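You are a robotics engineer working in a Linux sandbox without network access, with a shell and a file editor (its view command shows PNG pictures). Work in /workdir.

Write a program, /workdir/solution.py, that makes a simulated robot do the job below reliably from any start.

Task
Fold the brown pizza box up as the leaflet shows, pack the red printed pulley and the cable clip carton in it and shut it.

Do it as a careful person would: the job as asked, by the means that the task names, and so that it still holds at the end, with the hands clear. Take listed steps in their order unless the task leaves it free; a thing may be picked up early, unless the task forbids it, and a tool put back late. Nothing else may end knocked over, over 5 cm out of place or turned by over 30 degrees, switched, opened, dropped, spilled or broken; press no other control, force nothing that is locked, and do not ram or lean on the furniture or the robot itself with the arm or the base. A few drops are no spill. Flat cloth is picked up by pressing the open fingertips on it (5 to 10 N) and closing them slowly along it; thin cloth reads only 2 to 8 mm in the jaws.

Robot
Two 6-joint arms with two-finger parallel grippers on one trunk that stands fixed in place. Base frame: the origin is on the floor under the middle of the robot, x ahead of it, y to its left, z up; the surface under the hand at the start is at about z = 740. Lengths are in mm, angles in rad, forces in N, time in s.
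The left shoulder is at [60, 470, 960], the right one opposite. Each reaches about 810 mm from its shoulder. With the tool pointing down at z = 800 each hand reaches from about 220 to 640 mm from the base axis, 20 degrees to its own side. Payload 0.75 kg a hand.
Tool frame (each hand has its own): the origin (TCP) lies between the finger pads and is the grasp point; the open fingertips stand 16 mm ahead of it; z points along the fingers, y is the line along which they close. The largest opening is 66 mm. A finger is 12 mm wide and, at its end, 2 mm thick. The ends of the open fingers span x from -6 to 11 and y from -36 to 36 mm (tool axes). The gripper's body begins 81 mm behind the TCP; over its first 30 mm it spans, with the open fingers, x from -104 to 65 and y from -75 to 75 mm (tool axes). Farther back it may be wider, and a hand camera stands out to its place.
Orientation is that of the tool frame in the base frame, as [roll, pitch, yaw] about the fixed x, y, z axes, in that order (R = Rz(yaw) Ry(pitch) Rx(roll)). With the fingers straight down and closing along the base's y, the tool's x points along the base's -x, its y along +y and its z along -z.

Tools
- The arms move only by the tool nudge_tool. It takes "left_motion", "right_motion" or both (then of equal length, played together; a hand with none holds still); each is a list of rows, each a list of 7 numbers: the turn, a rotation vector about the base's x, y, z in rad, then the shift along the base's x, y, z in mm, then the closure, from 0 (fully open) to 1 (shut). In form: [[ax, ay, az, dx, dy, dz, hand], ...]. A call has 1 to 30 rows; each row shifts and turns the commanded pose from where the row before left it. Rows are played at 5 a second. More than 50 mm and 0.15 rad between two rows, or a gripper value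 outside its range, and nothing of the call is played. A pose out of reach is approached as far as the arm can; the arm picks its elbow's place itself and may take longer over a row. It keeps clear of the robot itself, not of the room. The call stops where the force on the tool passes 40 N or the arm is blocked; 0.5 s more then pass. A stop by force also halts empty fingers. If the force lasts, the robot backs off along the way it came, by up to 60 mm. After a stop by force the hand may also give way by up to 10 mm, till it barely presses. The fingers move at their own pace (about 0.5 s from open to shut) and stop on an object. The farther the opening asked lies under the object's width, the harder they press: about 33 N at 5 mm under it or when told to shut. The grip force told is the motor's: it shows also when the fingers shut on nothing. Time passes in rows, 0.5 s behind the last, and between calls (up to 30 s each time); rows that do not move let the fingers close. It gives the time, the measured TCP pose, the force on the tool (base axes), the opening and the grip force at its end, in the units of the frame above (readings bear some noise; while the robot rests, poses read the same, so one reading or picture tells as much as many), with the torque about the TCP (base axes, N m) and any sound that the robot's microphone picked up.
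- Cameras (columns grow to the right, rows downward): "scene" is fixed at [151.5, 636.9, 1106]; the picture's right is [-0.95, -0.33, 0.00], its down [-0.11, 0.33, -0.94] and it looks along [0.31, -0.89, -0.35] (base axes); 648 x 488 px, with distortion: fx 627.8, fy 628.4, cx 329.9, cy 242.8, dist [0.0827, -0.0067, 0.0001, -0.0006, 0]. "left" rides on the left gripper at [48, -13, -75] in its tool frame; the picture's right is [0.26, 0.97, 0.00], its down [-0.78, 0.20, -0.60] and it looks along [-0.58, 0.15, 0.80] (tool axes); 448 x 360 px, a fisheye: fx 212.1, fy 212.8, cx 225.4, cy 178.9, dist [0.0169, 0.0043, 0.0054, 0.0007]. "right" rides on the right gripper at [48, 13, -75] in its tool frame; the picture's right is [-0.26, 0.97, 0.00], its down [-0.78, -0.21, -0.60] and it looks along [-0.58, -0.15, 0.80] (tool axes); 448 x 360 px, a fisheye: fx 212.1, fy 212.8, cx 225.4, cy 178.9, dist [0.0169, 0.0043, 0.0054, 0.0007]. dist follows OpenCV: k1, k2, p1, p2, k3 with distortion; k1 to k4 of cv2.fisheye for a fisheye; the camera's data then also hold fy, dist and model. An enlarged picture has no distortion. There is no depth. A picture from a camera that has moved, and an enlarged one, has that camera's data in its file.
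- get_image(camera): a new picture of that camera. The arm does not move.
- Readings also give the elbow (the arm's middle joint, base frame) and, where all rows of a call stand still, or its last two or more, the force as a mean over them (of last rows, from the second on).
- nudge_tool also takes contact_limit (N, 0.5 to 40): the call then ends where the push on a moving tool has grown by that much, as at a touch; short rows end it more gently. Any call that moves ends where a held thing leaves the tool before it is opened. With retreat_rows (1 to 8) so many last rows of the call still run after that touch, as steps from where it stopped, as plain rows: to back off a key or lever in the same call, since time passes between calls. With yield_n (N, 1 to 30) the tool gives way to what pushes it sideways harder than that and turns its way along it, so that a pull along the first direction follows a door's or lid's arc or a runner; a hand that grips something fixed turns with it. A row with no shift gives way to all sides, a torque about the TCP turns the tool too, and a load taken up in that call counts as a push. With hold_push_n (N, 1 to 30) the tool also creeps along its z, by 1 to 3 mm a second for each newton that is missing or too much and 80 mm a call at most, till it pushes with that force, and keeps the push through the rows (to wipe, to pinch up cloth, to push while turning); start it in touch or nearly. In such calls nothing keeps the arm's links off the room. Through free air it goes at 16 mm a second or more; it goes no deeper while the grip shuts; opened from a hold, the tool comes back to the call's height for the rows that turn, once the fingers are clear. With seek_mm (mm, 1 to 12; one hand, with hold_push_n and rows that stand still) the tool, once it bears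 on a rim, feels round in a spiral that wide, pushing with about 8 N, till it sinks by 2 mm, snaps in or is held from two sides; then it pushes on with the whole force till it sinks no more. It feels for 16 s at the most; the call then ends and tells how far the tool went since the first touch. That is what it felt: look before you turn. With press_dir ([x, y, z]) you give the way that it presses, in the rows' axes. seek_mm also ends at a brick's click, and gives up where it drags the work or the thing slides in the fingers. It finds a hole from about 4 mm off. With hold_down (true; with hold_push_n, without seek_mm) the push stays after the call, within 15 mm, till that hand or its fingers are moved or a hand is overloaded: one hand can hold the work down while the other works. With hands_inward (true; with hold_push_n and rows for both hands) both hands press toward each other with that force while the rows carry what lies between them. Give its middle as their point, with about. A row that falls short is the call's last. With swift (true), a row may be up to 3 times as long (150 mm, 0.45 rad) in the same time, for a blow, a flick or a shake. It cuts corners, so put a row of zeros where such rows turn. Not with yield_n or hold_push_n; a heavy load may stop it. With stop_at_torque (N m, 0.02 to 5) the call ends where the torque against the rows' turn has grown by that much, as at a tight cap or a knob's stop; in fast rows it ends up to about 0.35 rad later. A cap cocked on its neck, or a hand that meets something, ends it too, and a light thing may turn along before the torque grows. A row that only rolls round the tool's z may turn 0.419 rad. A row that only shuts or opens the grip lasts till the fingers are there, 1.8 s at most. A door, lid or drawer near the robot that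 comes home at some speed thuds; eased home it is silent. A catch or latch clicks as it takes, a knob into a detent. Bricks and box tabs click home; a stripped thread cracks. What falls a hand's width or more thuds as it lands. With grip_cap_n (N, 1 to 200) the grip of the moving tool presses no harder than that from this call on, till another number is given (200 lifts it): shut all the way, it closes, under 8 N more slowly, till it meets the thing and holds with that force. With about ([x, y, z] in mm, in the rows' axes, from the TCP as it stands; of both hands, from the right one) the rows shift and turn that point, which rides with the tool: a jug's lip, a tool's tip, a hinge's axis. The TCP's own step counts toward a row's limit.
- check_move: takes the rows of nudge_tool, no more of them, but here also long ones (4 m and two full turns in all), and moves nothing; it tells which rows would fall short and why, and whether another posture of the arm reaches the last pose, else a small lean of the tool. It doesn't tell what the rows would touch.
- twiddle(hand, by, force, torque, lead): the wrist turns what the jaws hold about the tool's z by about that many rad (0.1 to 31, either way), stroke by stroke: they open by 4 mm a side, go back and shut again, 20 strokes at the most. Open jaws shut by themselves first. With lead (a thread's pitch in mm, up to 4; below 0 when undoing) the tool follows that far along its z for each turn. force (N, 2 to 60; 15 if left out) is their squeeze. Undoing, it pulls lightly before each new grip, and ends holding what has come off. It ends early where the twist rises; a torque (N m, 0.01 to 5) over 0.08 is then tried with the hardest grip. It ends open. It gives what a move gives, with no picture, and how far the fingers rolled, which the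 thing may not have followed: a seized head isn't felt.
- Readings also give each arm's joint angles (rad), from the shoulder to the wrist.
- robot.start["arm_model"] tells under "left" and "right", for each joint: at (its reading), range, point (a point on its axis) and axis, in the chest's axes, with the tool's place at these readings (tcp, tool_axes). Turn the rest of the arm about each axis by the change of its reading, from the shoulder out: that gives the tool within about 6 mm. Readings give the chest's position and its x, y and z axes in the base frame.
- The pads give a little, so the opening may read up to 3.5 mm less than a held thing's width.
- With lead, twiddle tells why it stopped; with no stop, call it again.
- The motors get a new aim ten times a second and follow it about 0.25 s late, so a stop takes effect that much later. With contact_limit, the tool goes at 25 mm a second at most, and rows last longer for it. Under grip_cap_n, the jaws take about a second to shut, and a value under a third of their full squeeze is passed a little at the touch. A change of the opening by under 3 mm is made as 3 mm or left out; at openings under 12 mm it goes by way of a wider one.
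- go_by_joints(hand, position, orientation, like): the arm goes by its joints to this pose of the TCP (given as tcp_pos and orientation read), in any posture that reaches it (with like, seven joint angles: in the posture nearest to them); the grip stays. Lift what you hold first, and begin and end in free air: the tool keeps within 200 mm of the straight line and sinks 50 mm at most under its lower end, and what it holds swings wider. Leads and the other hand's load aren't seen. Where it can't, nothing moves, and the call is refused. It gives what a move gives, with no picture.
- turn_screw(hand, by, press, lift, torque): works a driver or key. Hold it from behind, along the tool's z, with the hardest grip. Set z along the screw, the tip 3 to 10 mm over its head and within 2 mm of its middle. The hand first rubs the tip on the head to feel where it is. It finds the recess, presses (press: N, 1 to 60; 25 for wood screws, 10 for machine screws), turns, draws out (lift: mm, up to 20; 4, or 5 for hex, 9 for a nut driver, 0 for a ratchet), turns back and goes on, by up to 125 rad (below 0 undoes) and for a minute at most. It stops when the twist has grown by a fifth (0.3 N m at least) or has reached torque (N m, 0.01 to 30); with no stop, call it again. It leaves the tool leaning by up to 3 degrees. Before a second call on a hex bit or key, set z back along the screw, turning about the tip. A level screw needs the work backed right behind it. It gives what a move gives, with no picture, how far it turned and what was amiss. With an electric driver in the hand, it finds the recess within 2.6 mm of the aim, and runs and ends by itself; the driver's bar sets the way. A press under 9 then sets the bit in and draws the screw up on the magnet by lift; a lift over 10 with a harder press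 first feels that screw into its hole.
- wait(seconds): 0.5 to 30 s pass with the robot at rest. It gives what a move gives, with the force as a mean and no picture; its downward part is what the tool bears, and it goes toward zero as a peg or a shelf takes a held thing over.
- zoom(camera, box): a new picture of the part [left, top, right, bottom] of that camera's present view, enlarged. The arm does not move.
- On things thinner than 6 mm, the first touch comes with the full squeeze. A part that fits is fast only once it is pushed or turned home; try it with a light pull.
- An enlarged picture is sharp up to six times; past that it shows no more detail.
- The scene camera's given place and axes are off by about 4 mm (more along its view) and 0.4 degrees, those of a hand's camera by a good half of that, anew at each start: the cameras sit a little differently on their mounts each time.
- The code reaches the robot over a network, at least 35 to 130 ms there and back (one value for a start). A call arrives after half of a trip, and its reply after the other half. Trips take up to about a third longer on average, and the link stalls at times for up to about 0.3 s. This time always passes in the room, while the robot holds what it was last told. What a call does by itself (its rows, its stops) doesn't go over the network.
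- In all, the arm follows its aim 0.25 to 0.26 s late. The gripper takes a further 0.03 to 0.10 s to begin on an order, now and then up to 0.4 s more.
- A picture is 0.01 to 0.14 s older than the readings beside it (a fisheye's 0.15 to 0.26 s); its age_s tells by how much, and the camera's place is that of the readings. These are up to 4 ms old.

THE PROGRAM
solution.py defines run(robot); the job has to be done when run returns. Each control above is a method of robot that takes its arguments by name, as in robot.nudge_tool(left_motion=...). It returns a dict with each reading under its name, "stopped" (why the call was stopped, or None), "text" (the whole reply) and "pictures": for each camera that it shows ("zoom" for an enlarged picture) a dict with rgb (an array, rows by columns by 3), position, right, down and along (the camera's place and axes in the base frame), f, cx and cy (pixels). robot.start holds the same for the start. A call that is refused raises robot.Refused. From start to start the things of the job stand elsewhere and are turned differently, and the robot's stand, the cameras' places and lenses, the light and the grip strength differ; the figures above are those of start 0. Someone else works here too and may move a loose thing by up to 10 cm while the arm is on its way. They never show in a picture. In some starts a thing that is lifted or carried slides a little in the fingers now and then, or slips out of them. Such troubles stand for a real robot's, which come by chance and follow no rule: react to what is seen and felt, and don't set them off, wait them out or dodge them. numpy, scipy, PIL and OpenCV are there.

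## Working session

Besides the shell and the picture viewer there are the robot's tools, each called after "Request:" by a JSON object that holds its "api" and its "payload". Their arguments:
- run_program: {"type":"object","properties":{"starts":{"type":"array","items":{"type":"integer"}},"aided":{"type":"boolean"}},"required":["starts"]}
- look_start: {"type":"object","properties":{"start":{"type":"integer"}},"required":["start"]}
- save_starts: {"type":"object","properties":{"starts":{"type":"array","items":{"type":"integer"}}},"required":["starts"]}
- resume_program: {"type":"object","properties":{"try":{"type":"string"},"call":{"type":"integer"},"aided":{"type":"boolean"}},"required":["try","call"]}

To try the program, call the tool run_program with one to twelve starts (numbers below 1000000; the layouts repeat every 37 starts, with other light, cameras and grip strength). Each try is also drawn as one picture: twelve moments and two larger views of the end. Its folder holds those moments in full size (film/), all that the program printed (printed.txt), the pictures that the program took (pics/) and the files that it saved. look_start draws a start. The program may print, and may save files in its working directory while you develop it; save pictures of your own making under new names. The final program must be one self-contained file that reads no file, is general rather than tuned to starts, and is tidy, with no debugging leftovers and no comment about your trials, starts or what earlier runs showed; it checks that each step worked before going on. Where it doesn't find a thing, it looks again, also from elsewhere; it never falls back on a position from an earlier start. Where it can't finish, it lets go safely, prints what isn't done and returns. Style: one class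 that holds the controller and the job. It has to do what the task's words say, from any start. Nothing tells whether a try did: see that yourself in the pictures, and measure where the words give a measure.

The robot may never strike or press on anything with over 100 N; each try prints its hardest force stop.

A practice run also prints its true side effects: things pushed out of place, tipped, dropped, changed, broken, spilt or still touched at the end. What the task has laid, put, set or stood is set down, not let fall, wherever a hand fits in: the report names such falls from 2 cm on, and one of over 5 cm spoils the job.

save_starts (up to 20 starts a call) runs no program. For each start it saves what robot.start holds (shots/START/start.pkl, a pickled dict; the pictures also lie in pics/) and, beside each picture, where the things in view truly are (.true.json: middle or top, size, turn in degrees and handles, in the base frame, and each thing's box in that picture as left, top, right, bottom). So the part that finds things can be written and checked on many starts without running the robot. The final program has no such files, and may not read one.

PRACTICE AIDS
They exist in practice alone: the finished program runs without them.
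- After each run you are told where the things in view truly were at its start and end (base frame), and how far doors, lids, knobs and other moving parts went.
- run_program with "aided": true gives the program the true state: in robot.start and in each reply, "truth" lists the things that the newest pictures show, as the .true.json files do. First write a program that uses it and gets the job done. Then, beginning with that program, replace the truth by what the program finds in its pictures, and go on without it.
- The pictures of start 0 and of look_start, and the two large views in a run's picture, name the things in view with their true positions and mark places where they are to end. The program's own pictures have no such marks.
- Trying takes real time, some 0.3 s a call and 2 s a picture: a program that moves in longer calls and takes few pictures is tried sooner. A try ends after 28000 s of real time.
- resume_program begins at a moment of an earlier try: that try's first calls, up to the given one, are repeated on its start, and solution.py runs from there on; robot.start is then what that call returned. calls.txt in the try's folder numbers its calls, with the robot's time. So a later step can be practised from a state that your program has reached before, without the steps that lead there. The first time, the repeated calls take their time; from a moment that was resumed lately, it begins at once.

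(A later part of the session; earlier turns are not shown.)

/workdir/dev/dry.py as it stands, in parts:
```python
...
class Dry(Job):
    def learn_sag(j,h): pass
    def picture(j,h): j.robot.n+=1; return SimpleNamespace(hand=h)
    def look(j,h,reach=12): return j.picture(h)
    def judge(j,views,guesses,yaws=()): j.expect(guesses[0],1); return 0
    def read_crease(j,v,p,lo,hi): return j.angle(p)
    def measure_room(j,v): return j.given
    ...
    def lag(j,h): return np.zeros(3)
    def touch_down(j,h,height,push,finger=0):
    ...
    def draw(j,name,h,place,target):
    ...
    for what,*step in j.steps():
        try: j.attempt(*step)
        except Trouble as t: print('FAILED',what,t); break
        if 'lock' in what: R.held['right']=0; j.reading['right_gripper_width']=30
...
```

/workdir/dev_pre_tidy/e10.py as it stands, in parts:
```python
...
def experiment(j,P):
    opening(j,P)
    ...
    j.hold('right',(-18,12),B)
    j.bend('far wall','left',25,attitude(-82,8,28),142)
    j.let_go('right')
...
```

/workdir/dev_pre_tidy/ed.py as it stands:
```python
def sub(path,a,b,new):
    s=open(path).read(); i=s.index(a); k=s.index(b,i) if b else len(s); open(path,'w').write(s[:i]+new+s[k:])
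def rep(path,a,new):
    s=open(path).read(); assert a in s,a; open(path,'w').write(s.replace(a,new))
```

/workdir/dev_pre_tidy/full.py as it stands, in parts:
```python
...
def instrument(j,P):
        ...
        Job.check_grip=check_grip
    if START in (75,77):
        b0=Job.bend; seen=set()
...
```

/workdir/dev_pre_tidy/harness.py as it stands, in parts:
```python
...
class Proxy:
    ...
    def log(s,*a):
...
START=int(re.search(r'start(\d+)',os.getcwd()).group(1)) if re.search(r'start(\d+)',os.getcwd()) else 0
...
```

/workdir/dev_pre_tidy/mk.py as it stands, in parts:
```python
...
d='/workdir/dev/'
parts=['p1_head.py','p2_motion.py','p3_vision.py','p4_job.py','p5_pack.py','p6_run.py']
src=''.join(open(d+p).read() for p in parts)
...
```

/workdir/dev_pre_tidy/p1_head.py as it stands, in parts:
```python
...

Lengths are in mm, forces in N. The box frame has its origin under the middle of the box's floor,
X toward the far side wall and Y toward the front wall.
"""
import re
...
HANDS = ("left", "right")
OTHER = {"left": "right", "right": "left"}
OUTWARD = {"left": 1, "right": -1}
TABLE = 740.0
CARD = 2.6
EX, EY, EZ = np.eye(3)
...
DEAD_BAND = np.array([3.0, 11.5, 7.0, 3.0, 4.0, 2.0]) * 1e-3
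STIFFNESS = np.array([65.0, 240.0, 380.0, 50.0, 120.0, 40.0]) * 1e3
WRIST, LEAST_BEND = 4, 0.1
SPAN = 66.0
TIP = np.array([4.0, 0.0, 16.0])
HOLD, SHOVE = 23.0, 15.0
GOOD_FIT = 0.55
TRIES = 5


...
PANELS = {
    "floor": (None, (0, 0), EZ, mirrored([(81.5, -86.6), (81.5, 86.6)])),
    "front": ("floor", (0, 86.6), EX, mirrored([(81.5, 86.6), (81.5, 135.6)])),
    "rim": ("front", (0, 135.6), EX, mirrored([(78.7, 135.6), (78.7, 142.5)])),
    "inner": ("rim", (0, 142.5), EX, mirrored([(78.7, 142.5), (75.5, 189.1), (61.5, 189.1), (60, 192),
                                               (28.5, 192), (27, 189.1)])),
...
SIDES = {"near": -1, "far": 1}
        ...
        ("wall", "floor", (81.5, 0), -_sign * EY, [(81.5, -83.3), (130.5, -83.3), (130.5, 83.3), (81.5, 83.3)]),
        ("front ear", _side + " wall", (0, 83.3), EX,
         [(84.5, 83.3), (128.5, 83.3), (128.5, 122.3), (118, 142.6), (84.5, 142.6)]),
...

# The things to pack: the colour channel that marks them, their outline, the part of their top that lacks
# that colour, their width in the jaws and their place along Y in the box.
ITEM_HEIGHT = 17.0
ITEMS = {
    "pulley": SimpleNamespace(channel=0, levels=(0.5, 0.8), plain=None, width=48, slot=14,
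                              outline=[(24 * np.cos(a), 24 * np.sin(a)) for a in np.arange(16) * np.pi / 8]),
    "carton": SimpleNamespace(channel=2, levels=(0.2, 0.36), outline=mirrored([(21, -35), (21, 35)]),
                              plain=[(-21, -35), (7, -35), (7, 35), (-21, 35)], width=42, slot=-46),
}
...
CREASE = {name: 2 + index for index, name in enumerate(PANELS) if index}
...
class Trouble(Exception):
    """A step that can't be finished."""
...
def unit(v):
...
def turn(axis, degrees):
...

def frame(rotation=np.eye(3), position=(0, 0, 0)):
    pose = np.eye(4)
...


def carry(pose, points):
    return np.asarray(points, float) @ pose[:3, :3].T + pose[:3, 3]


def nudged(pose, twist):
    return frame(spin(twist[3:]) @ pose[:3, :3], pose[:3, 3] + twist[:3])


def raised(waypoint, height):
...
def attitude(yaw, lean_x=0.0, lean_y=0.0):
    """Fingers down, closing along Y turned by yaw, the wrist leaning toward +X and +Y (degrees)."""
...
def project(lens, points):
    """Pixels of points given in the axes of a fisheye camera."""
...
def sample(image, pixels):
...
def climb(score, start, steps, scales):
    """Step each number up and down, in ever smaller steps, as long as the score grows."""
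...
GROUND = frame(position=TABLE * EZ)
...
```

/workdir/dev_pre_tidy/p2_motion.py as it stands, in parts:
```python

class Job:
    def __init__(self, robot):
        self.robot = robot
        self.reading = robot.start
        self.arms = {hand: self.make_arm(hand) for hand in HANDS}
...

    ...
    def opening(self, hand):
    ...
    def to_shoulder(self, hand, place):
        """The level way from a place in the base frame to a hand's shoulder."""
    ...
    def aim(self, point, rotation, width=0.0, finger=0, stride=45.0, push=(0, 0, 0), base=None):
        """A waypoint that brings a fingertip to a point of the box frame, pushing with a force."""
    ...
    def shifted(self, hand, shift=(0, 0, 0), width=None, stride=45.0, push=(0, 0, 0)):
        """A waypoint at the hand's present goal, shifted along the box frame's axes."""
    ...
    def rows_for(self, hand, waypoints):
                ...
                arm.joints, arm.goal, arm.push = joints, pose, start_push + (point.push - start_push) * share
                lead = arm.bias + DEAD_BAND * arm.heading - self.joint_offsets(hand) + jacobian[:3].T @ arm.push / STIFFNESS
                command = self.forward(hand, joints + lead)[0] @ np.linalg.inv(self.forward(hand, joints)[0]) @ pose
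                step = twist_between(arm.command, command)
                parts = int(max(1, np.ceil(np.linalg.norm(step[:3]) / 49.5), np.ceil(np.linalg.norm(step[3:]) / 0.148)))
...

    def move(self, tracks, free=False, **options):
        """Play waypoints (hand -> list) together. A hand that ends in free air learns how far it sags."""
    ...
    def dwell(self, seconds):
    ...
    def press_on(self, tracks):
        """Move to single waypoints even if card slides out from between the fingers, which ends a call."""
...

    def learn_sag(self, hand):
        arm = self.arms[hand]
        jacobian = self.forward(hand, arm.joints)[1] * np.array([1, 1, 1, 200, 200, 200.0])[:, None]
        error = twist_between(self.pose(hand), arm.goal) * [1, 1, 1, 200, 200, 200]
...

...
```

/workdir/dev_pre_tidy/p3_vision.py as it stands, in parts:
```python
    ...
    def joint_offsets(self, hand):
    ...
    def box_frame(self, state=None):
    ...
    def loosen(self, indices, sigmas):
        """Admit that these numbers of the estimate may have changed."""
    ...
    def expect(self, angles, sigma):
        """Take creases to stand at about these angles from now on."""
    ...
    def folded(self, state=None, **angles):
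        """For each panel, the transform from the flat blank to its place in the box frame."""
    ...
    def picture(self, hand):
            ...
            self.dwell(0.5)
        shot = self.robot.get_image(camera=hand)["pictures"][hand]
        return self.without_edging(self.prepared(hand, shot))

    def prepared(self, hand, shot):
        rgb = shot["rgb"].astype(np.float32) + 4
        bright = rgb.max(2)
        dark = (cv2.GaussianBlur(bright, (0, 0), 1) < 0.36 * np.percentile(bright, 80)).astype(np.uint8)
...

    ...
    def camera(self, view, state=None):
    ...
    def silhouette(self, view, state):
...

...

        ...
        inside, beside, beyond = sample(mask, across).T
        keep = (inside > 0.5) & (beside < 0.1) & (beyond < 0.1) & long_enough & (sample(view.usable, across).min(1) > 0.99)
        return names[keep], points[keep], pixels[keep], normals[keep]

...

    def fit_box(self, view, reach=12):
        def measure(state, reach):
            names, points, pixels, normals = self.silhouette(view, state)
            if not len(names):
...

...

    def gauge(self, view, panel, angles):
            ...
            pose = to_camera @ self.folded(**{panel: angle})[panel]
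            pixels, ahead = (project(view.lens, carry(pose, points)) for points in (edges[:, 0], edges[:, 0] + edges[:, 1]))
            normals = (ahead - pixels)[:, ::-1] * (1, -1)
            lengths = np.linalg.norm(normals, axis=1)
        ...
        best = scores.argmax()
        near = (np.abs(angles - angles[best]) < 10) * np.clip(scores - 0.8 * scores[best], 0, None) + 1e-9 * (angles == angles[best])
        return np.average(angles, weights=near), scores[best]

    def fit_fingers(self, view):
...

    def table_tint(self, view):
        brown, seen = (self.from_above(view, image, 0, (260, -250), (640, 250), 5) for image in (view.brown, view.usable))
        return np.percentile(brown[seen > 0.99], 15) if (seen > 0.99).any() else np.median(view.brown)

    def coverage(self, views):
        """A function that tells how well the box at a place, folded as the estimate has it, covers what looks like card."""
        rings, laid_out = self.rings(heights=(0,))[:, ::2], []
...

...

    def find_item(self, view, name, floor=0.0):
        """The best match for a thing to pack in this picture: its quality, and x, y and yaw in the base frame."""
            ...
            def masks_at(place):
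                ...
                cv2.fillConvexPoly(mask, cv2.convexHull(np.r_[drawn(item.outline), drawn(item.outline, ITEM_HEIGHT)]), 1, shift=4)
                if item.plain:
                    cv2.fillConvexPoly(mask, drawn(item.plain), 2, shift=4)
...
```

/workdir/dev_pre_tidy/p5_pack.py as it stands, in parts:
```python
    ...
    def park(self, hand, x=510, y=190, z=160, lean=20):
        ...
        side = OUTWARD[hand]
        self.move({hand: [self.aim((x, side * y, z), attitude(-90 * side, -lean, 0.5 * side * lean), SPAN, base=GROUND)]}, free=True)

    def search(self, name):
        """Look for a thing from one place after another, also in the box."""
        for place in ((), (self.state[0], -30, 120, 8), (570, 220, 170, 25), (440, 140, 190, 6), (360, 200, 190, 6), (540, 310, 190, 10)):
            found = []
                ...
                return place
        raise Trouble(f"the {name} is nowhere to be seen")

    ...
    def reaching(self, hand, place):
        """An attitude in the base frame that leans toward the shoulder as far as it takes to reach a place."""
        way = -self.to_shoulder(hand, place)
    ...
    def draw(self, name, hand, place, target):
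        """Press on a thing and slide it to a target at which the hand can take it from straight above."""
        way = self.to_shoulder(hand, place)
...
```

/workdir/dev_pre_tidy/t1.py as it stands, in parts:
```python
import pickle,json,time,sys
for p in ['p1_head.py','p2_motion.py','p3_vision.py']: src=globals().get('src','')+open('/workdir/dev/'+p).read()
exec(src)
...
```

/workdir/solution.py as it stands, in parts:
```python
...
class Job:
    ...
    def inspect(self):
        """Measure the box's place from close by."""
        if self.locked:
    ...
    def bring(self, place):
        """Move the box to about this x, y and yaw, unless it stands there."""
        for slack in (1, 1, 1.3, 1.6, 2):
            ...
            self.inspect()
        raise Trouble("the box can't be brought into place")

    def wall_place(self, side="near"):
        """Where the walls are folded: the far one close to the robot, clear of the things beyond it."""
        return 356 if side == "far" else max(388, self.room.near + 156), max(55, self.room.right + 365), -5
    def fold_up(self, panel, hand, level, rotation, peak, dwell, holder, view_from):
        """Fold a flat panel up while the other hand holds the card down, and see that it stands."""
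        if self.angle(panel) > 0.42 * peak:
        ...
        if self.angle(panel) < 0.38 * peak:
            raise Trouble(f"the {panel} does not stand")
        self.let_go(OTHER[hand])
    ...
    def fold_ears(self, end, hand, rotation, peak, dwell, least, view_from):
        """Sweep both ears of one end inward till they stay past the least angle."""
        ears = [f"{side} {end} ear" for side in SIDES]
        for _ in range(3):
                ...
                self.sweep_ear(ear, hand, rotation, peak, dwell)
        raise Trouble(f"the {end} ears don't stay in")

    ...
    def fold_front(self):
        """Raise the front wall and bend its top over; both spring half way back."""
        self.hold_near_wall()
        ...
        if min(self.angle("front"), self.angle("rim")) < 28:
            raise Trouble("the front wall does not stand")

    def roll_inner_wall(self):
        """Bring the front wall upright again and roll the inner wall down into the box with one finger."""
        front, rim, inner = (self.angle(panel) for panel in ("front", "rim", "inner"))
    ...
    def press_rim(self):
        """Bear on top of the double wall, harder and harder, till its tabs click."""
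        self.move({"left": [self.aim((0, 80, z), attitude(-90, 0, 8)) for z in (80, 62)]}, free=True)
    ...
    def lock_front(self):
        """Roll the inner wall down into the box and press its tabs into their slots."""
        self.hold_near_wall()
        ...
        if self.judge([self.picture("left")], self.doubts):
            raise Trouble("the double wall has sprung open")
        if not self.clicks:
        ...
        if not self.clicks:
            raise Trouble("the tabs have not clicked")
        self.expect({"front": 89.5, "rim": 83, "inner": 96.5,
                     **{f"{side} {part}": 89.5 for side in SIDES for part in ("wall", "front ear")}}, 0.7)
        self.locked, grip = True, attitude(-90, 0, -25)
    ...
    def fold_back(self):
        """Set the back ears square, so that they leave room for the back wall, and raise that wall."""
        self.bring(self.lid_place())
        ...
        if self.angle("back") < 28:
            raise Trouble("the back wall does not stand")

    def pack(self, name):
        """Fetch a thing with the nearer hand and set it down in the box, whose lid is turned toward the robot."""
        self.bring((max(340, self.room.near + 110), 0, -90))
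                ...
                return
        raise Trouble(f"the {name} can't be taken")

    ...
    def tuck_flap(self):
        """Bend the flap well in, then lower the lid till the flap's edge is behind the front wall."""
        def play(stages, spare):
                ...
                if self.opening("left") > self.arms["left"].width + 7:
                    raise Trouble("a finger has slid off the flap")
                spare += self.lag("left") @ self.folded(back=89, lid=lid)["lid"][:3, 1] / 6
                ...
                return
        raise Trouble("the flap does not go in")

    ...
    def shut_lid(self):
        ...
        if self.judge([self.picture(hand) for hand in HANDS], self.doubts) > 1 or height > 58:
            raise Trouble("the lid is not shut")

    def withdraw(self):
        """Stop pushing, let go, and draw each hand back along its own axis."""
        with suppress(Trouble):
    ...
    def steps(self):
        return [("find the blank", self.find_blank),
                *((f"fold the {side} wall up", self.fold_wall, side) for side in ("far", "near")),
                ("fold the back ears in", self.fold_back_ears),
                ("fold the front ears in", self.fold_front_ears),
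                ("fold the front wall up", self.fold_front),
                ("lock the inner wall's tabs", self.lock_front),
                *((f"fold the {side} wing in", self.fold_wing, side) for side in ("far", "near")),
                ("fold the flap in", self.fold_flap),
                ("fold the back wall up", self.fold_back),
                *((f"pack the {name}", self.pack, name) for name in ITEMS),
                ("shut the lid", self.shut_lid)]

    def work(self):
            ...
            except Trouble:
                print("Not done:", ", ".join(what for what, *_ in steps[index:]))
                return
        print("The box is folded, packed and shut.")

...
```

```bash
cd /workdir/dev; python3 - <<'E'
from ed import *
# ---- head
rep('p1_head.py','''Lengths are in mm, forces in N. The box frame has its origin under the middle of the box's floor,
X toward the far side wall and Y toward the front wall.
''','''The hand cameras follow the box by fitting a jointed model of its blank to their pictures; the same fit
calibrates the arms. Card springs back, so each panel is bent well past the angle at which it is to stand.

Lengths are in mm, forces in N, the angles of creases and attitudes in degrees. The box frame has its origin
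under the middle of the box's floor, X toward the far side wall and Y toward the front wall.
''')
rep('p1_head.py','''SPAN = 66.0
TIP = np.array([4.0, 0.0, 16.0])
HOLD, SHOVE = 23.0, 15.0
GOOD_FIT = 0.55
TRIES = 5
''','''
SPAN = 66.0                         # the jaws' widest opening
TIP = np.array([4.0, 0.0, 16.0])    # the fingertips in the tool frame
HOLD, SHOVE = 23.0, 15.0            # the forces that hold the card down and that catch a panel's edge
GOOD_FIT = 0.55                     # the share of the model's outline that must lie on the picture's edges
TRIES = 5
''')
rep('p1_head.py','''def frame(rotation''','''def frame(rotation''')
rep('p1_head.py','''def carry(pose, points):
''','''def carry(pose, points):
    """Points given in a pose's own frame, in the frame that holds the pose."""
''')
rep('p1_head.py','''def nudged(pose, twist):
''','''def nudged(pose, twist):
    """A pose shifted by the first three numbers and turned by the last three."""
''')
# ---- motion
rep('p2_motion.py','''class Job:
''','''class Job:
    """The control of both arms, the estimate of the box, and the steps of the job."""

''')
rep('p2_motion.py','''                lead = arm.bias + DEAD_BAND * arm.heading - self.joint_offsets(hand) + jacobian[:3].T @ arm.push / STIFFNESS
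''','''                lead = arm.bias + DEAD_BAND * arm.heading - self.joint_offsets(hand)
                lead = lead + jacobian[:3].T @ arm.push / STIFFNESS
''')
rep('p2_motion.py','''    def learn_sag(self, hand):
''','''    def learn_sag(self, hand):
        """Lead the joints by what the hand has missed its goal by."""
''')
# ---- vision
V='p3_vision.py'
rep(V,'''        keep = (inside > 0.5) & (beside < 0.1) & (beyond < 0.1) & long_enough & (sample(view.usable, across).min(1) > 0.99)
''','''        visible = sample(view.usable, across).min(1) > 0.99
        keep = (inside > 0.5) & (beside < 0.1) & (beyond < 0.1) & long_enough & visible
''')
rep(V,'''            pixels, ahead = (project(view.lens, carry(pose, points)) for points in (edges[:, 0], edges[:, 0] + edges[:, 1]))
''','''            pixels, ahead = project(view.lens, carry(pose, [edges[:, 0], edges[:, 0] + edges[:, 1]]))
''')
rep(V,'''        near = (np.abs(angles - angles[best]) < 10) * np.clip(scores - 0.8 * scores[best], 0, None) + 1e-9 * (angles == angles[best])
        return np.average(angles, weights=near), scores[best]
''','''        weights = (np.abs(angles - angles[best]) < 10) * np.clip(scores - 0.8 * scores[best], 0, None)
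        weights[best] += 1e-9
        return np.average(angles, weights=weights), scores[best]
''')
rep(V,'''    def table_tint(self, view):
        brown, seen = (self.from_above(view, image, 0, (260, -250), (640, 250), 5) for image in (view.brown, view.usable))
''','''    def table_tint(self, view):
        """How brown the bare table looks in a picture."""
        brown, seen = (self.from_above(view, image, 0, (260, -250), (640, 250), 5)
                       for image in (view.brown, view.usable))
''')
rep(V,'A function that tells how well the box at a place, folded as the estimate has it, covers what looks like card.','A function that tells how well the box, folded as estimated, covers what looks like card from a place.')
rep(V,'''    def fit_box(self, view, reach=12):
''','''    def fit_box(self, view, reach=12):
        """Fit the box's outline to the picture's edges, seeking them up to this many pixels away."""
''')
rep(V,'''    def prepared(self, hand, shot):
''','''    def prepared(self, hand, shot):
        """A shot with its brownness, its brightness, the part that the fingers leave free, and the arm's pose."""
''')
sub(V,'    def find_item(self',None,'''    def item_evidence(self, view, item):
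        """Where a picture shows a thing's colour (1) or another one (-1), and where it shows card."""
        balanced = view.rgb / np.median(view.rgb[view.rgb[..., 2] >= np.percentile(view.rgb[..., 2], 85)], 0)
        tint = np.log(balanced[..., item.channel] / np.delete(balanced, item.channel, 2).max(2))
        glare = np.interp(balanced[..., item.channel], [0.85, 1.0], [1.0, 2.0])
        colour = np.clip((cv2.GaussianBlur(tint * glare, (0, 0), 0.7) - item.levels[0]) / np.ptp(item.levels), 0, 1)
        colour = colour * (balanced.max(2) > 0.2)
        card = (np.log(balanced[..., 0] / balanced[..., 2]) > 0.22) * view.usable
        return (colour - (1 - colour) * view.usable).astype(np.float32), card

    def match_item(self, view, item, top, middle, images):
        """Fit a thing with its top at this height to the evidence near a place: the fit's quality and place."""
        corner, eye = middle - 90, self.camera(view)[:3, 3]
        colour, card, light = (self.from_above(view, image, top, corner, corner + 179.5, 1) for image in images)
        colour = cv2.morphologyEx(colour, cv2.MORPH_CLOSE, np.ones((5, 5)))
        lettering = np.clip(cv2.morphologyEx(light, cv2.MORPH_BLACKHAT, np.ones((7, 7))), 0, 0.2) * (colour < -0.9)
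        label = 2 * lettering - 0.3 * card

        def drawn(outline, place, depth=0.0):
            points = np.array(outline) @ turn(EZ, place[2])[:2, :2].T + place[:2]
            points = points + (eye[:2] - points) * depth / (eye[2] - TABLE - top + depth)
            return np.round((points - corner)[:, ::-1] * 16).astype(np.int32)

        def masks_at(place):
            mask = np.zeros(colour.shape, np.uint8)
            body = cv2.convexHull(np.r_[drawn(item.outline, place), drawn(item.outline, place, ITEM_HEIGHT)])
            cv2.fillConvexPoly(mask, body, 1, shift=4)
            if item.label:
                cv2.fillConvexPoly(mask, drawn(item.label, place), 2, shift=4)
            return mask == 1, mask == 2

        def score(place):
            coloured, white = masks_at(place)
            return colour[coloured].sum() + label[white].sum()

        starts, steps = [np.r_[middle, 0]], np.array([1, 1, 1.5 if item.label else 0])
        if item.label:
            starts = [np.r_[middle - turn(EZ, yaw)[:2, 0] * 7, yaw] for yaw in range(0, 360, 30)]
        place = max((climb(score, start, steps, (8, 4)) for start in starts), key=score)
        place = climb(score, place, steps, (2, 1, 0.5))
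        mask = masks_at(place)[0]
        around = (cv2.dilate(mask.astype(np.uint8), np.ones((25, 25))) > 0) & ~mask
        return np.clip(colour[mask], 0, 1).sum() / (mask.sum() + ((colour[around] + 1) / 2).sum()), place

    def find_item(self, view, name, floor=0.0):
        """The best match for a thing to pack in this picture: its quality, and x, y and yaw in the base frame."""
        item, top, low = ITEMS[name], floor + ITEM_HEIGHT, np.array([200, -420])
        colour, card = self.item_evidence(view, item)
        spots = self.from_above(view, colour, top, low, (780, self.room.left), 2) > 0.2
        _, _, stats, middles = cv2.connectedComponentsWithStats(spots.astype(np.uint8))
        matches = [self.match_item(view, item, top, middle, (colour, card, view.light))
                   for area, middle in zip(stats[1:, cv2.CC_STAT_AREA] * 4, middles[1:, ::-1] * 2 + low)
                   if 300 < area < 7000]
        return max([(0.0, None), *matches], key=lambda match: match[0])
''')
for f in ('p1_head.py','p5_pack.py'):
    s=open(f).read().replace('item.plain','item.label').replace('plain=','label='); open(f,'w').write(s)
rep('p1_head.py','''# The things to pack: the colour channel that marks them, their outline, the part of their top that lacks
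# that colour, their width in the jaws and their place along Y in the box.''','''# The things to pack: the colour channel that marks them and how far it stands out, their outline, the white
# part of their top, their width in the jaws and their place along Y in the box.''')
E
cat > p4_job.py <<'E'

    # ------------------------------------------------------------------ folding

    def hold(self, hand, point, rotation):
        """Press the card onto the table with a shut hand."""
        self.move({hand: [self.aim((*point, z), rotation) for z in (75, 14)]}, free=True)
        self.touch_down(hand, CARD, 16)
        self.bearing = -16 * EZ
        for force in (HOLD + 6, HOLD):
            self.bearing = self.bearing + self.box_frame()[:3, :3].T @ self.force(hand) - force * EZ
            self.move({hand: [self.shifted(hand, push=self.bearing)] * 4})

    def let_go(self, hand):
        self.move({hand: [self.shifted(hand), self.shifted(hand, (0, 0, 75))]})

    def leaning(self, hand, places):
        """An attitude in the base frame that leans toward the shoulder as far as it takes to reach these places."""
        ways, least = self.to_shoulder(hand, places), 15
        way = ways[np.linalg.norm(ways, axis=1).argmax()]
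        lean = max(least, np.degrees(np.arcsin(np.clip((np.linalg.norm(way) - 550) / 216, 0, 0.62))))
        way = unit(way) if lean > least else unit(way * (0, 1))
        return turn(np.cross(EZ, (*way, 0)), lean) @ attitude(-90)

    def drag(self, target, spots):
        """Slide the box to x, y and yaw under both hands, which bear on these spots of it."""
        def at(hand, point, push=(0, 0, 0)):
            return self.aim(point, rotations[hand], push=push, base=GROUND)

        start = self.state[:3].copy()
        distance = np.linalg.norm((target - start) * (1, 1, 3))
        stages = [self.box_frame(place) for place in np.linspace(start, target, int(distance / 12) + 2)]
        paths = {hand: np.array([carry(stage, (*spot, -TABLE)) for stage in stages]) for hand, spot in spots.items()}
        rotations = {hand: self.leaning(hand, path) for hand, path in paths.items()}
        self.move({hand: [at(hand, path[0] + z * EZ) for z in (90, 16)] for hand, path in paths.items()}, free=True)
        tracks = {}
        for hand, path in paths.items():
            self.touch_down(hand, CARD, 7)
            path = path + self.arms[hand].goal[:3, 3] - at(hand, path[0]).pose[:3, 3]
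            pull = 2.5 * (path[-1] - path[0]) / max(np.linalg.norm(path[-1] - path[0]), 10)
            tracks[hand] = [at(hand, point, pull - 7 * EZ) for point in (*path[1:], path[-1])]
            tracks[hand] += [at(hand, path[-1] + z * EZ, -down * EZ) for z, down in ((0, 5), (0, 5), (6, 0), (40, 0))]
        self.move(tracks)
        self.state[:3] = target

    def hook(self, panel, hand, level, rotation):
        """To catch a panel's free edge: waypoints for the finger and the holding hand, the panel's length, the finger."""
        _, crease, axis, outline = PANELS[panel]
        out = np.cross(EZ, axis)
        root = np.array([*crease, 0]) * np.abs(out) + level * np.abs(axis)
        finger = np.sign(rotation[:, 1] @ out)

        def at(reach, z, inward=0.0, down=0.0, stride=45.0, width=SPAN):
            return self.aim(root + reach * out + z * EZ, rotation, width, finger, stride, -inward * out - down * EZ)

        def brace(force):
            return self.shifted(OTHER[hand], push=force * out + self.bearing)

        return at, brace, (np.array(outline) @ out[:2]).max() - root @ out, finger

    def crack(self, panel, hand, level, rotation):
        """Shove a flat panel's edge and raise it till its crease gives, so that it stays a little off the table."""
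        at, brace, length, finger = self.hook(panel, hand, level, rotation)
        self.move({hand: [at(length - 8, 75), at(length - 8, 20)]}, free=True)
        self.look(hand)
        clearing = [at(length - 8, 11), at(length + 22, 10, stride=8)] if panel.startswith("far") else []
        self.move({hand: clearing + [at(length + 5, 10)]}, free=True)
        ground = self.touch_down(hand, 0, 9, finger)
        self.move({hand: [at(length, ground, SHOVE * share, 6) for share in (0.2, 0.4)]})
        down, shares = np.clip(15 - self.force(hand)[2], -4, 10), np.linspace(0.4, 1, 5)
        self.move({hand: [at(length, ground, SHOVE * share, down) for share in shares],
                   OTHER[hand]: [brace(0.56 * SHOVE * share ** 2) for share in shares]})
        start, goal, height = self.tip(hand, finger), 0.0, 0.0
        for step in range(7):
            goal += np.clip(0.6 * (0.39 * length - height), 2.5, 8) if step else 0.36 * length
            self.move({hand: [at(np.sqrt(length ** 2 - height ** 2) - 2, ground + goal, SHOVE, 0, 2.5)]})
            tip = self.tip(hand, finger)
            height = tip[2] - start[2]
            if height > 0.33 * length or np.linalg.norm((tip - start)[:2]) > 12:
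                break
        angles = np.arcsin(np.clip(height / length, 0, 0.9)) * np.array([0.7, 0.5, 0.3, 0.15, 0.1, 0.1])
        forces = SHOVE * np.array([1, 0.9, 0.7, 0.5, 0.3, 0.1])
        easing = [at(length * np.cos(a), ground + length * np.sin(a), force) for a, force in zip(angles, forces)]
        self.move({hand: easing + [at(length + 7, ground + 4)],
                   OTHER[hand]: [brace(0.56 * force) for force in (*forces, 0)]})
        self.expect({panel: 4}, 3)

    def bend(self, panel, hand, level, rotation, peak, dwell):
        """Reach under a panel's raised edge with one open finger and bend it over to the peak angle."""
        at, brace, length, finger = self.hook(panel, hand, level, rotation)
        first = np.radians(self.angle(panel))
        edge, ground = length * np.cos(first), max(length * np.sin(first) - 10, 0)
        above = [at(edge + 10, 75)] if self.tip(hand)[2] > 50 else []
        self.move({hand: above + [at(edge + 7, max(ground, 10))]}, free=True)
        ground = self.touch_down(hand, 0, 9, finger) if ground < 4 else ground
        reserve, firmness = length * np.sin(first) - ground, np.interp(self.angle(panel), [12, 25], [1, 0.3])
        self.move({hand: [at(edge, ground, firmness * force, 2) for force in (3, 6)]})
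        angles = np.linspace(first, np.radians(70), 14)
        forces = firmness * np.interp(angles - first, np.radians([0, 15, 35, 55]), [8, 13, 11, 6])
        rise = [at(length * np.cos(a) - 1, length * np.sin(a) - reserve, force) for a, force in zip(angles, forces)]
        self.move({hand: rise, OTHER[hand]: [brace(0.5 * force) for force in forces]})
        radius, half = length - 10, CARD / 2
        angles, widths = np.radians(np.linspace(75, peak, 8)), (SPAN, SPAN, 54, 42, 30, 30, 30, 30)
        over = [at(radius * np.cos(a) + half * np.sin(a), half + radius * np.sin(a) - half * np.cos(a),
                   5 * np.sin(a), -5 * np.cos(a), width=width) for a, width in zip(angles, widths)]
        self.move({hand: over, OTHER[hand]: [brace(0)]})
        self.dwell(dwell)
        self.move({hand: [at(0, length, width=30), at(30, length + 12, width=30), at(34, length + 40, width=30)]})

    def sweep_ear(self, ear, hand, rotation, peak, dwell):
        """Push a standing ear inward about its crease, low down so that its wall stays upright."""
        point = np.sign(PANELS[ear][3][0]) * (93, 128)
        finger = np.sign(rotation[0, 1] * point[0])
        corners = [(x, finger * y, -back) for back in (0, 30) for x in (-5 - 0.385 * back, 5 + 0.21 * back)
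                   for y in (0.083 * back, 1.2 + 0.46 * back)]

        def at(angle, force=0.0, width=30):
            pose = self.folded(**{ear: angle})[ear]
            standoff = (corners @ rotation.T @ pose[:3, 2]).max()
            return self.aim(carry(pose, (*point, -standoff)), rotation, width, finger, push=force * pose[:3, 2])

        start = at(self.angle(ear) - 26, width=48)
        self.move({hand: [raised(start, 60), raised(start, 12)]}, free=True)
        self.move({hand: [at(angle, 1) for angle in np.linspace(self.angle(ear) - 10, peak, 14)]})
        self.dwell(dwell)
        self.move({hand: [at(peak - 30), at(peak - 60), raised(at(peak - 65), 60)]})
        self.expect({ear: 0.59 * peak}, 6)

    def check_grip(self, hand, width, thing):
        if not max(0.8, width - 4) < self.opening(hand) < width + 4:
            raise Trouble(f"the {hand} hand has no proper hold of {thing}")

    def on_wall(self, z, width=0.0, x=-81.5, **options):
        """A waypoint at which the right hand has the near wall between its fingers."""
        return self.aim((x, 0, z), attitude(-90, 0, -25), width, **options)

    def hold_near_wall(self):
        """The right hand takes the near wall and keeps the box down by it, unless it does so already."""
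        if 0.8 < self.opening("right") < 6:
            return
        self.move({"left": [self.aim((0, 130, 130), attitude(-90, 0, 20), SPAN)],
                   "right": [self.aim((-40, -20, 110), attitude(-90, 0, -25), SPAN)]}, free=True)
        self.look("right")
        self.move({"right": [self.on_wall(z, SPAN, -88) for z in (85, 50)]}, free=True)
        self.move({"right": [self.on_wall(22, SPAN, -88)]}, free=True)
        self.move({"right": [self.on_wall(22, 40, -86), self.on_wall(22, 20, -83)] + [self.on_wall(22)] * 2})
        self.check_grip("right", CARD, "the near wall")
        self.move({"right": [self.on_wall(22, push=-15 * EZ)] * 2})
        self.expect({"near wall": 90}, 2)

    def on_inner(self, point, angles, rotation, width, finger, force=0.0, stride=45.0):
        """A waypoint at which a fingertip bears on the back of the inner wall, with the front's creases so bent."""
        pose = self.folded(**dict(zip(("front", "rim", "inner"), angles)))["inner"]
        return self.aim(carry(pose, (*point, 0)), rotation, width, finger, stride, force * pose[:3, 2])

    def raise_front(self, place):
        """Tilt the box and take it to a place, slip a finger under the inner wall, and push the front upright."""
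        def at(y, z, **options):
            return self.aim((-44, y, z), attitude(0, 0, 33), 44, 1, **options)

        self.move({"right": [self.on_wall(50, stride=8), self.on_wall(50, stride=12, base=self.box_frame(place))]})
        self.state[:3] = place
        self.move({"right": [self.on_wall(50)], "left": [at(205, 90), at(205, 18)]}, free=True)
        self.move({"left": [at(202, 11)]}, free=True)
        ground = self.touch_down("left", 0, 3, 1)
        self.move({"left": [at(y, ground + 3.5, stride=5) for y in (200, 178)]})
        self.move({"right": [self.on_wall(22, stride=5)] + [self.on_wall(22, push=-15 * EZ)] * 2})
        track = []
        for front in range(10, 91, 3):
            give, overlap = np.interp(front, [0, 20, 45], [0, 20, 12]), np.interp(front, [10, 40], [18, 14])
            _, y, z = carry(self.folded(front=front, rim=0.6 * give, inner=0.45 * give)["inner"], (0, 192, 0))
            slope = np.radians(max(52, front + 1.05 * give))
            push = np.interp(front, [10, 20, 60], [2.5, 4.5, 3]) * (turn(EX, front + 10) @ EZ)
            track.append(at(y - overlap * np.cos(slope), ground + z - overlap * np.sin(slope), push=push))
        self.move({"left": track})

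    def slide_box(self, place):
        """Take the box by its front wall and slide it to x, y and yaw."""
        grip, start = attitude(0, -12), self.state[:3].copy()
        self.move({"left": [self.aim((0, 83, z), grip, 40) for z in (100, 62)]}, free=True)
        self.move({"left": [self.aim((0, 83, 24), grip, 40)] * 3 + [self.aim((0, 83, 24), grip)] * 2})
        self.check_grip("left", 9, "the front wall")
        count = int(np.linalg.norm((place - start) * (1, 1, 3)) / 20) + 2
        stages = [self.box_frame(stage) for stage in np.linspace(start, place, count)]
        self.move({"left": [self.aim((0, 83, 27), grip, base=stage) for stage in stages]
                   + [self.aim((0, 83, 23), grip, base=stages[-1])]})
        self.state[:3] = place
        self.move({"left": [self.aim((0, 83, 23), grip, 30)] * 2 + [self.aim((0, 83, 75), grip, 30)]})

    def on_lid(self, back, lid, reach, rotation, width=0.0, force=0.0, along=0.0, off=0.0):
        """A waypoint at which the finger toward -Y bears on the lid's outside, this far from its crease."""
        pose = self.folded(back=back, lid=lid)["lid"]
        point = carry(pose, (0, -135.7 - reach, -off))
        return self.aim(point, rotation, width, -1, push=pose[:3, :3] @ (0, along, force))

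    def raise_back(self):
        """Lift the lid by its flap, pulling it taut so that the back crease gives, then push the back wall upright."""
        def on_flap(back, lid, flap, width=0.0, pull=0.0, depth=26):
            poses = self.folded(back=back, lid=lid, flap=flap)
            point, push = carry(poses["flap"], (0, -339 + depth, CARD / 2)), poses["lid"][:3, :3] @ (0, -1, 0.25)
            return self.aim(point, attitude(0, 0, back + lid + flap - 90), width, push=pull * push)

        def under(back, lid, force=0.0, reach=151):
            return self.on_lid(back, lid, reach, attitude(0, 0, -45 - back / 9), SPAN, force)

        flap = self.angle("flap") + 5
        self.move({"right": [on_flap(0, 0, flap, 30, depth=depth) for depth in (-40, -8)]}, free=True)
        self.move({"right": [on_flap(0, 0, flap, 30)] * 3 + [on_flap(0, 0, flap)] * 2})
        self.check_grip("right", CARD, "the flap")
        lifts = np.arange(2, 52, 4)
        bows, pulls = np.interp(lifts, [0, 25, 50], [0, 10, 5]), np.interp(lifts, [0, 14, 38, 50], [0, 9, 9, 3])
        self.move({"right": [on_flap(lift - bow, bow, flap - lift / 3, pull=pull)
                             for lift, bow, pull in zip(lifts, bows, pulls)]})
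        self.dwell(3)
        self.move({"right": [on_flap(back, 1, flap - back / 3) for back in (36, 26, 16)]
                   + [on_flap(16, 1, flap - 12, SPAN)] * 3 + [under(4, 0)]})
        self.move({"right": [under(back, 8, 1) for back in range(6, 91, 7)]
                   + [under(90, lid, 2) for lid in (14, 20, 26, 32)]})
        self.dwell(8)
        self.move({"right": [under(back, lid) for back, lid in ((90, 15), (75, 12), (60, 12), (45, 10))]
                   + [under(45, 10, reach=175), under(45, 5, reach=225)]})

    def astride(self, lid, flap, reach=27, force=0.0, off=0.0):
        """A waypoint with one fingertip on the lid and the other pushing its flap in, this far from the crease."""
        poses = self.folded(back=89, lid=lid, flap=flap)
        top, front = carry(poses["lid"], (0, -278, 0)), carry(poses["flap"], (0, -298.7 - reach, -off))
        _, ahead, up = front - top
        return self.aim((top + front) / 2, attitude(0, 0, np.degrees(np.arctan2(-up, ahead))), np.hypot(ahead, up),
                        push=poses["lid"][:3, :3] @ (0, force, 0))

    def on_top(self, lid, lean, width, push=1.0):
        """A waypoint at which the finger nearer to the back wall presses on the lid's free end."""
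        point = carry(self.folded(back=89, lid=lid)["lid"], (0, -278, 0))
        return self.aim(point, attitude(0, 0, lean), width, -1, 6, -push * EZ)

    def on_back(self, push, stride=45.0):
        """A waypoint at which the right hand bears on the top of the back wall from behind."""
        return self.aim((0, -88, 46), attitude(0, 0, -45), stride=stride, push=push * EY)
E
python3 - <<'E'
from ed import *
P='p5_pack.py'
rep(P,'''        self.move({hand: [self.aim((x, side * y, z), attitude(-90 * side, -lean, 0.5 * side * lean), SPAN, base=GROUND)]}, free=True)
''','''        rotation = attitude(-90 * side, -lean, 0.5 * side * lean)
        self.move({hand: [self.aim((x, side * y, z), rotation, SPAN, base=GROUND)]}, free=True)
''')
sub(P,'        for place in ((), (self.state[0]','        raise Trouble(f"the {name} is nowhere','''        for viewpoint in ((), (self.state[0], -30, 120, 8), (570, 220, 170, 25), (440, 140, 190, 6),
                          (360, 200, 190, 6), (540, 310, 190, 10)):
            found = []
            for hand in HANDS:
                self.park(hand, *viewpoint)
                found.append(self.find_item(self.picture(hand), name))
                if viewpoint:
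                    self.park(hand)
            quality, place = max(found, key=lambda match: match[0])
            if quality > 0.5:
                return place
''')
rep(P,'An attitude in the base frame that leans toward the shoulder as far as it takes to reach a place.','An attitude in the base frame in which the fingers point away from the shoulder, toward a place.')
rep(P,'Press on a thing and slide it to a target at which the hand can take it from straight above.','Press on a thing and slide it to where the hand can take it from above; its new place, or None.')
E
cat > p6_run.py <<'E'

    # ------------------------------------------------------------------ the steps

    def survey(self, yaws):
        """Look the table over from high up with both hands, from one place after another, and find the box."""
        for aside in (0, 80, -80):
            with suppress(Trouble):
                if self.angle("back") > 20:
                    for hand in HANDS:
                        self.park(hand, 450 + aside / 2, 230, 260, 0)
                else:
                    y = aside + (self.state[1] if self.room else 20)
                    self.move({"left": [self.aim((380, y + 150, 230), attitude(-90, 0, 5), SPAN, base=GROUND)],
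                               "right": [self.aim((380, y - 170, 230), attitude(0, 0, -15), SPAN, base=GROUND)]},
                              free=True)
                views = [self.picture(hand) for hand in HANDS]
                self.judge(views, [{}, *self.doubts], yaws)
                return views
        raise Trouble("the box is nowhere to be seen")

    def find_blank(self):
        self.room = self.measure_room(self.survey(range(-180, 180, 20)))

    def inspect(self):
        """Measure the box's place from close by."""
        if self.locked:
            self.move({"left": [self.aim((-45, 75, 140), attitude(0, -5, 0), SPAN)],
                       "right": [self.aim((440, -300, 200), attitude(0, 0, -30), SPAN, base=GROUND)]}, free=True)
        else:
            self.move({"left": [self.aim((0, 90, 140), attitude(-90, 0, 10), SPAN)],
                       "right": [self.aim((0, -130, 140), attitude(-90, 0, -20), SPAN)]}, free=True)
        self.loosen(slice(0, 3), [8, 8, 3])
        self.look("left", 28)
        if not self.locked:
            self.look("right")

    def bring(self, place):
        """Move the box to about this x, y and yaw, unless it stands there."""
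        for slack in (1, 1, 1.3, 1.6, 2):
            if np.abs((self.state[:3] - place) / (8, 12, 5)).max() < slack:
                return
            if self.locked:
                if slack == 1:
                    self.inspect()
                self.slide_box(np.array(place, float))
            else:
                flat = self.angle("far wall") < 20
                levels = {"left": 100 if flat else 20, "right": -130}
                self.drag(np.array(place, float), {
                    hand: (np.clip(350 - carry(self.box_frame(), (0, level, 0))[0], -55, 55) * flat, level)
                    for hand, level in levels.items()})
            self.inspect()
        raise Trouble("the box can't be brought into place")

    def wall_place(self, side="near"):
        """Where the walls are folded: the far one close to the robot, clear of the things beyond it."""
        return 356 if side == "far" else max(388, self.room.near + 156), max(55, self.room.right + 365), -5

    def lid_place(self, side="near"):
        """Where the wings, the flap and the back wall are folded, so that both hands reach the lid."""
        return 360 if side == "far" else max(380, self.room.near + 148), max(150, self.room.right + 400), 0

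    def fold_up(self, panel, hand, level, rotation, peak, dwell, holder, view_from):
        """Fold a flat panel up while the other hand holds the card down, and see that it stands."""
        if self.angle(panel) > 0.42 * peak:
            return
        self.doubts = [{panel: angle} for angle in (0.6 * peak if dwell else 0.47 * peak, 0.25 * peak, 4)]
        self.hold(OTHER[hand], *holder)
        if self.angle(panel) < 15:
            self.crack(panel, hand, level, rotation)
        self.bend(panel, hand, level, rotation, peak, dwell)
        self.move({hand: [view_from]}, free=True)
        self.judge([self.picture(hand)], self.doubts)
        if self.angle(panel) < 0.38 * peak:
            raise Trouble(f"the {panel} does not stand")
        self.let_go(OTHER[hand])

    def fold_wall(self, side):
        self.bring(self.wall_place(side))
        rotation, peak = (attitude(-85, 5, 30), 140) if side == "far" else (attitude(-95, -5, 15), 135)
        level, sign = np.clip(107 - self.state[1], 0, 52), SIDES[side]
        holder = (-15 * sign, level - 6), attitude(-90, 0, -37)
        view_from = self.aim((95 * sign, level + 25, 130), attitude(-90, 0, 15), SPAN)
        self.fold_up(side + " wall", "left", level, rotation, peak, 12, holder, view_from)

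    def fold_ears(self, end, hand, rotation, peak, dwell, least, view_from):
        """Sweep both ears of one end inward till they stay past the least angle."""
        ears = [f"{side} {end} ear" for side in SIDES]
        for _ in range(3):
            self.move({hand: [view_from]}, free=True)
            view = self.look(hand)
            short = [ear for ear in ears if self.read_crease(view, ear, -16, 120) < least]
            if not short:
                return
            for ear in short:
                self.sweep_ear(ear, hand, rotation, peak, dwell)
        raise Trouble(f"the {end} ears don't stay in")

    def fold_back_ears(self):
        self.bring(self.wall_place())
        view_from = self.aim((0, -135, 110), attitude(-90, 0, -25), SPAN)
        self.move({"right": [view_from]}, free=True)
        self.hold("left", (0, 10), attitude(-90, 0, 30))
        self.fold_ears("back", "right", attitude(-90, 0, -25), 135, 4, 60, view_from)
        self.let_go("left")

    def fold_front_ears(self):
        self.bring(self.wall_place())
        self.hold_near_wall()
        view_from = self.aim((0, 120, 125), attitude(-90, 0, 20), SPAN)
        self.fold_ears("front", "left", attitude(-90, 0, 27), 135, 4, 65, view_from)

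    def fold_front(self):
        """Raise the front wall and bend its top over; both spring half way back."""
        def at(angles, force=0.0, stride=45.0):
            return self.on_inner((-44, 178), angles, lean, 24, 1, force, stride)

        self.hold_near_wall()
        self.doubts = [{"front": front, "rim": rim, "inner": 2} for front, rim in ((50, 48), (48, 5), (10, 5))]
        lean, (x, y, yaw) = attitude(0, 0, 33), self.state[:3]
        self.move({"left": [self.aim((0, 150, 130), attitude(0, 0, 25), SPAN)]}, free=True)
        self.raise_front((x, min(y, self.room.left - 218), yaw))
        self.move({"left": [at((90, rim, inner), force, 4) for rim, inner, force
                            in ((25, 10, 7), (40, 10, 6), (55, 8, 5), (70, 8, 4), (85, 8, 3))]})
        self.dwell(3)
        easing = [at((front, rim, 0)) for front, rim in ((90, 70), (80, 50), (60, 40), (45, 35))]
        away = [self.aim((-44, 150, 110), lean, 24, 1), self.aim((0, 150, 115), attitude(0, 0, 20), 60, -1)]
        self.move({"left": easing + away}, free=True)
        self.loosen(slice(0, 3), [4, 4, 2])
        self.judge([self.picture("left")], self.doubts)
        if min(self.angle("front"), self.angle("rim")) < 28:
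            raise Trouble("the front wall does not stand")

    def roll_inner_wall(self):
        """Bring the front wall upright again and roll the inner wall down into the box with one finger."""
        def at(angles, lean, width=60, force=0.0, stride=45.0):
            return self.on_inner((0, 176), angles, attitude(0, 0, lean), width, -1, force, stride)

        front, rim, inner = (self.angle(panel) for panel in ("front", "rim", "inner"))
        self.move({"left": [raised(at((front - 8, rim - 5, inner), 20), z) for z in (30, 0)]}, free=True)
        track = [at((front + (90 - front) * share, rim + (88 - rim) * share, inner + 5 * share), 20 - 17 * share,
                    force=4 * share, stride=6) for share in (0.3, 0.6, 0.8, 1)]
        for angle, force in ((15, 7), (25, 8), (40, 6), (55, 5), (66, 4)):
            y = carry(self.folded(front=90, rim=92, inner=angle)["inner"], (0, 176, 0))[1]
            if angle > inner:
                track += [at((90, 92, angle), 0, min(60, 91 - y), force, 4)] * 2
        self.move({"left": track})

    def pinch_inner_wall(self):
        """Pinch the double wall, rocking the hand to ease the tabs over the floor, and push them into their slots."""
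        def at(z, width=0.0, lean=0.0, **options):
            return self.aim((0, 83.2, z), attitude(0, 0, lean), width, **options)

        for width in (50, 26, 26):
            self.move({"left": [at(12, width, -3)] * 3 + [at(12, 0, lean) for lean in (1, 5, 5, -3, 5, -3, 5, 0)]})
            if self.opening("left") < 13:
                break
        if self.opening("left") < 13 and not self.clicks:
            self.move({"left": [at(12)] * 3}, grip_cap_n=8)
            self.move({"left": [at(z, stride=2, push=-push * EZ) for z, push in ((8, 6), (6, 10), (6, 10))]})
        self.move({"left": [at(12, width) for width in (14, 14, 30, 30)] + [at(75, 30)]}, grip_cap_n=200)

    def press_rim(self):
        """Bear on top of the double wall, harder and harder, till its tabs click."""
        self.move({"left": [self.aim((0, 80, z), attitude(-90, 0, 8)) for z in (80, 62)]}, free=True)
        self.touch_down("left", 53, 10)
        for force in (15, 20, 25, 30):
            if not self.clicks and self.force("left")[2] < 27:
                self.move({"left": [self.shifted("left", push=-force * EZ)] * 3})
        self.let_go("left")

    def lock_front(self):
        """Roll the inner wall down into the box and press its tabs into their slots."""
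        locked = {"front": 89.5, "rim": 83, "inner": 96.5}
        self.hold_near_wall()
        if self.angle("front") < 78:
            self.clicks, self.doubts = 0, [{"front": 51, "rim": 48, "inner": max(12, self.angle("inner"))}]
            self.roll_inner_wall()
        else:
            self.move({"left": [self.aim((0, 83.2, z), attitude(0), 50) for z in (100, 60)]}, free=True)
        self.doubts = [locked, {"front": 51, "rim": 55, "inner": 45}]
        self.pinch_inner_wall()
        self.move({"left": [self.aim((0, 110, 130), attitude(0, 0, 15), SPAN)]}, free=True)
        if self.judge([self.picture("left")], self.doubts):
            raise Trouble("the double wall has sprung open")
        if not self.clicks:
            self.press_rim()
        if not self.clicks:
            raise Trouble("the tabs have not clicked")
        self.expect(locked | {f"{side} {part}": 89.5 for side in SIDES for part in ("wall", "front ear")}, 0.7)
        self.locked = True
        self.move({"right": [self.on_wall(z, width) for z, width in ((22, 0), (22, 30), (22, 30), (90, 30))]})

    def fold_wing(self, side):
        self.bring(self.lid_place(side))
        view_from = self.aim((0, -265, 130), attitude(-90, 0, -20), SPAN)
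        self.move({"left": [self.aim((0, -120, 130), attitude(-90, 0, 25))], "right": [view_from]}, free=True)
        rotation = attitude(-95, 5, -28) if side == "far" else attitude(-85, -5, -22)
        holder = (-15 * SIDES[side], -203), attitude(-90, 0, 35)
        self.fold_up(side + " wing", "right", -248, rotation, 165, 8, holder, view_from)

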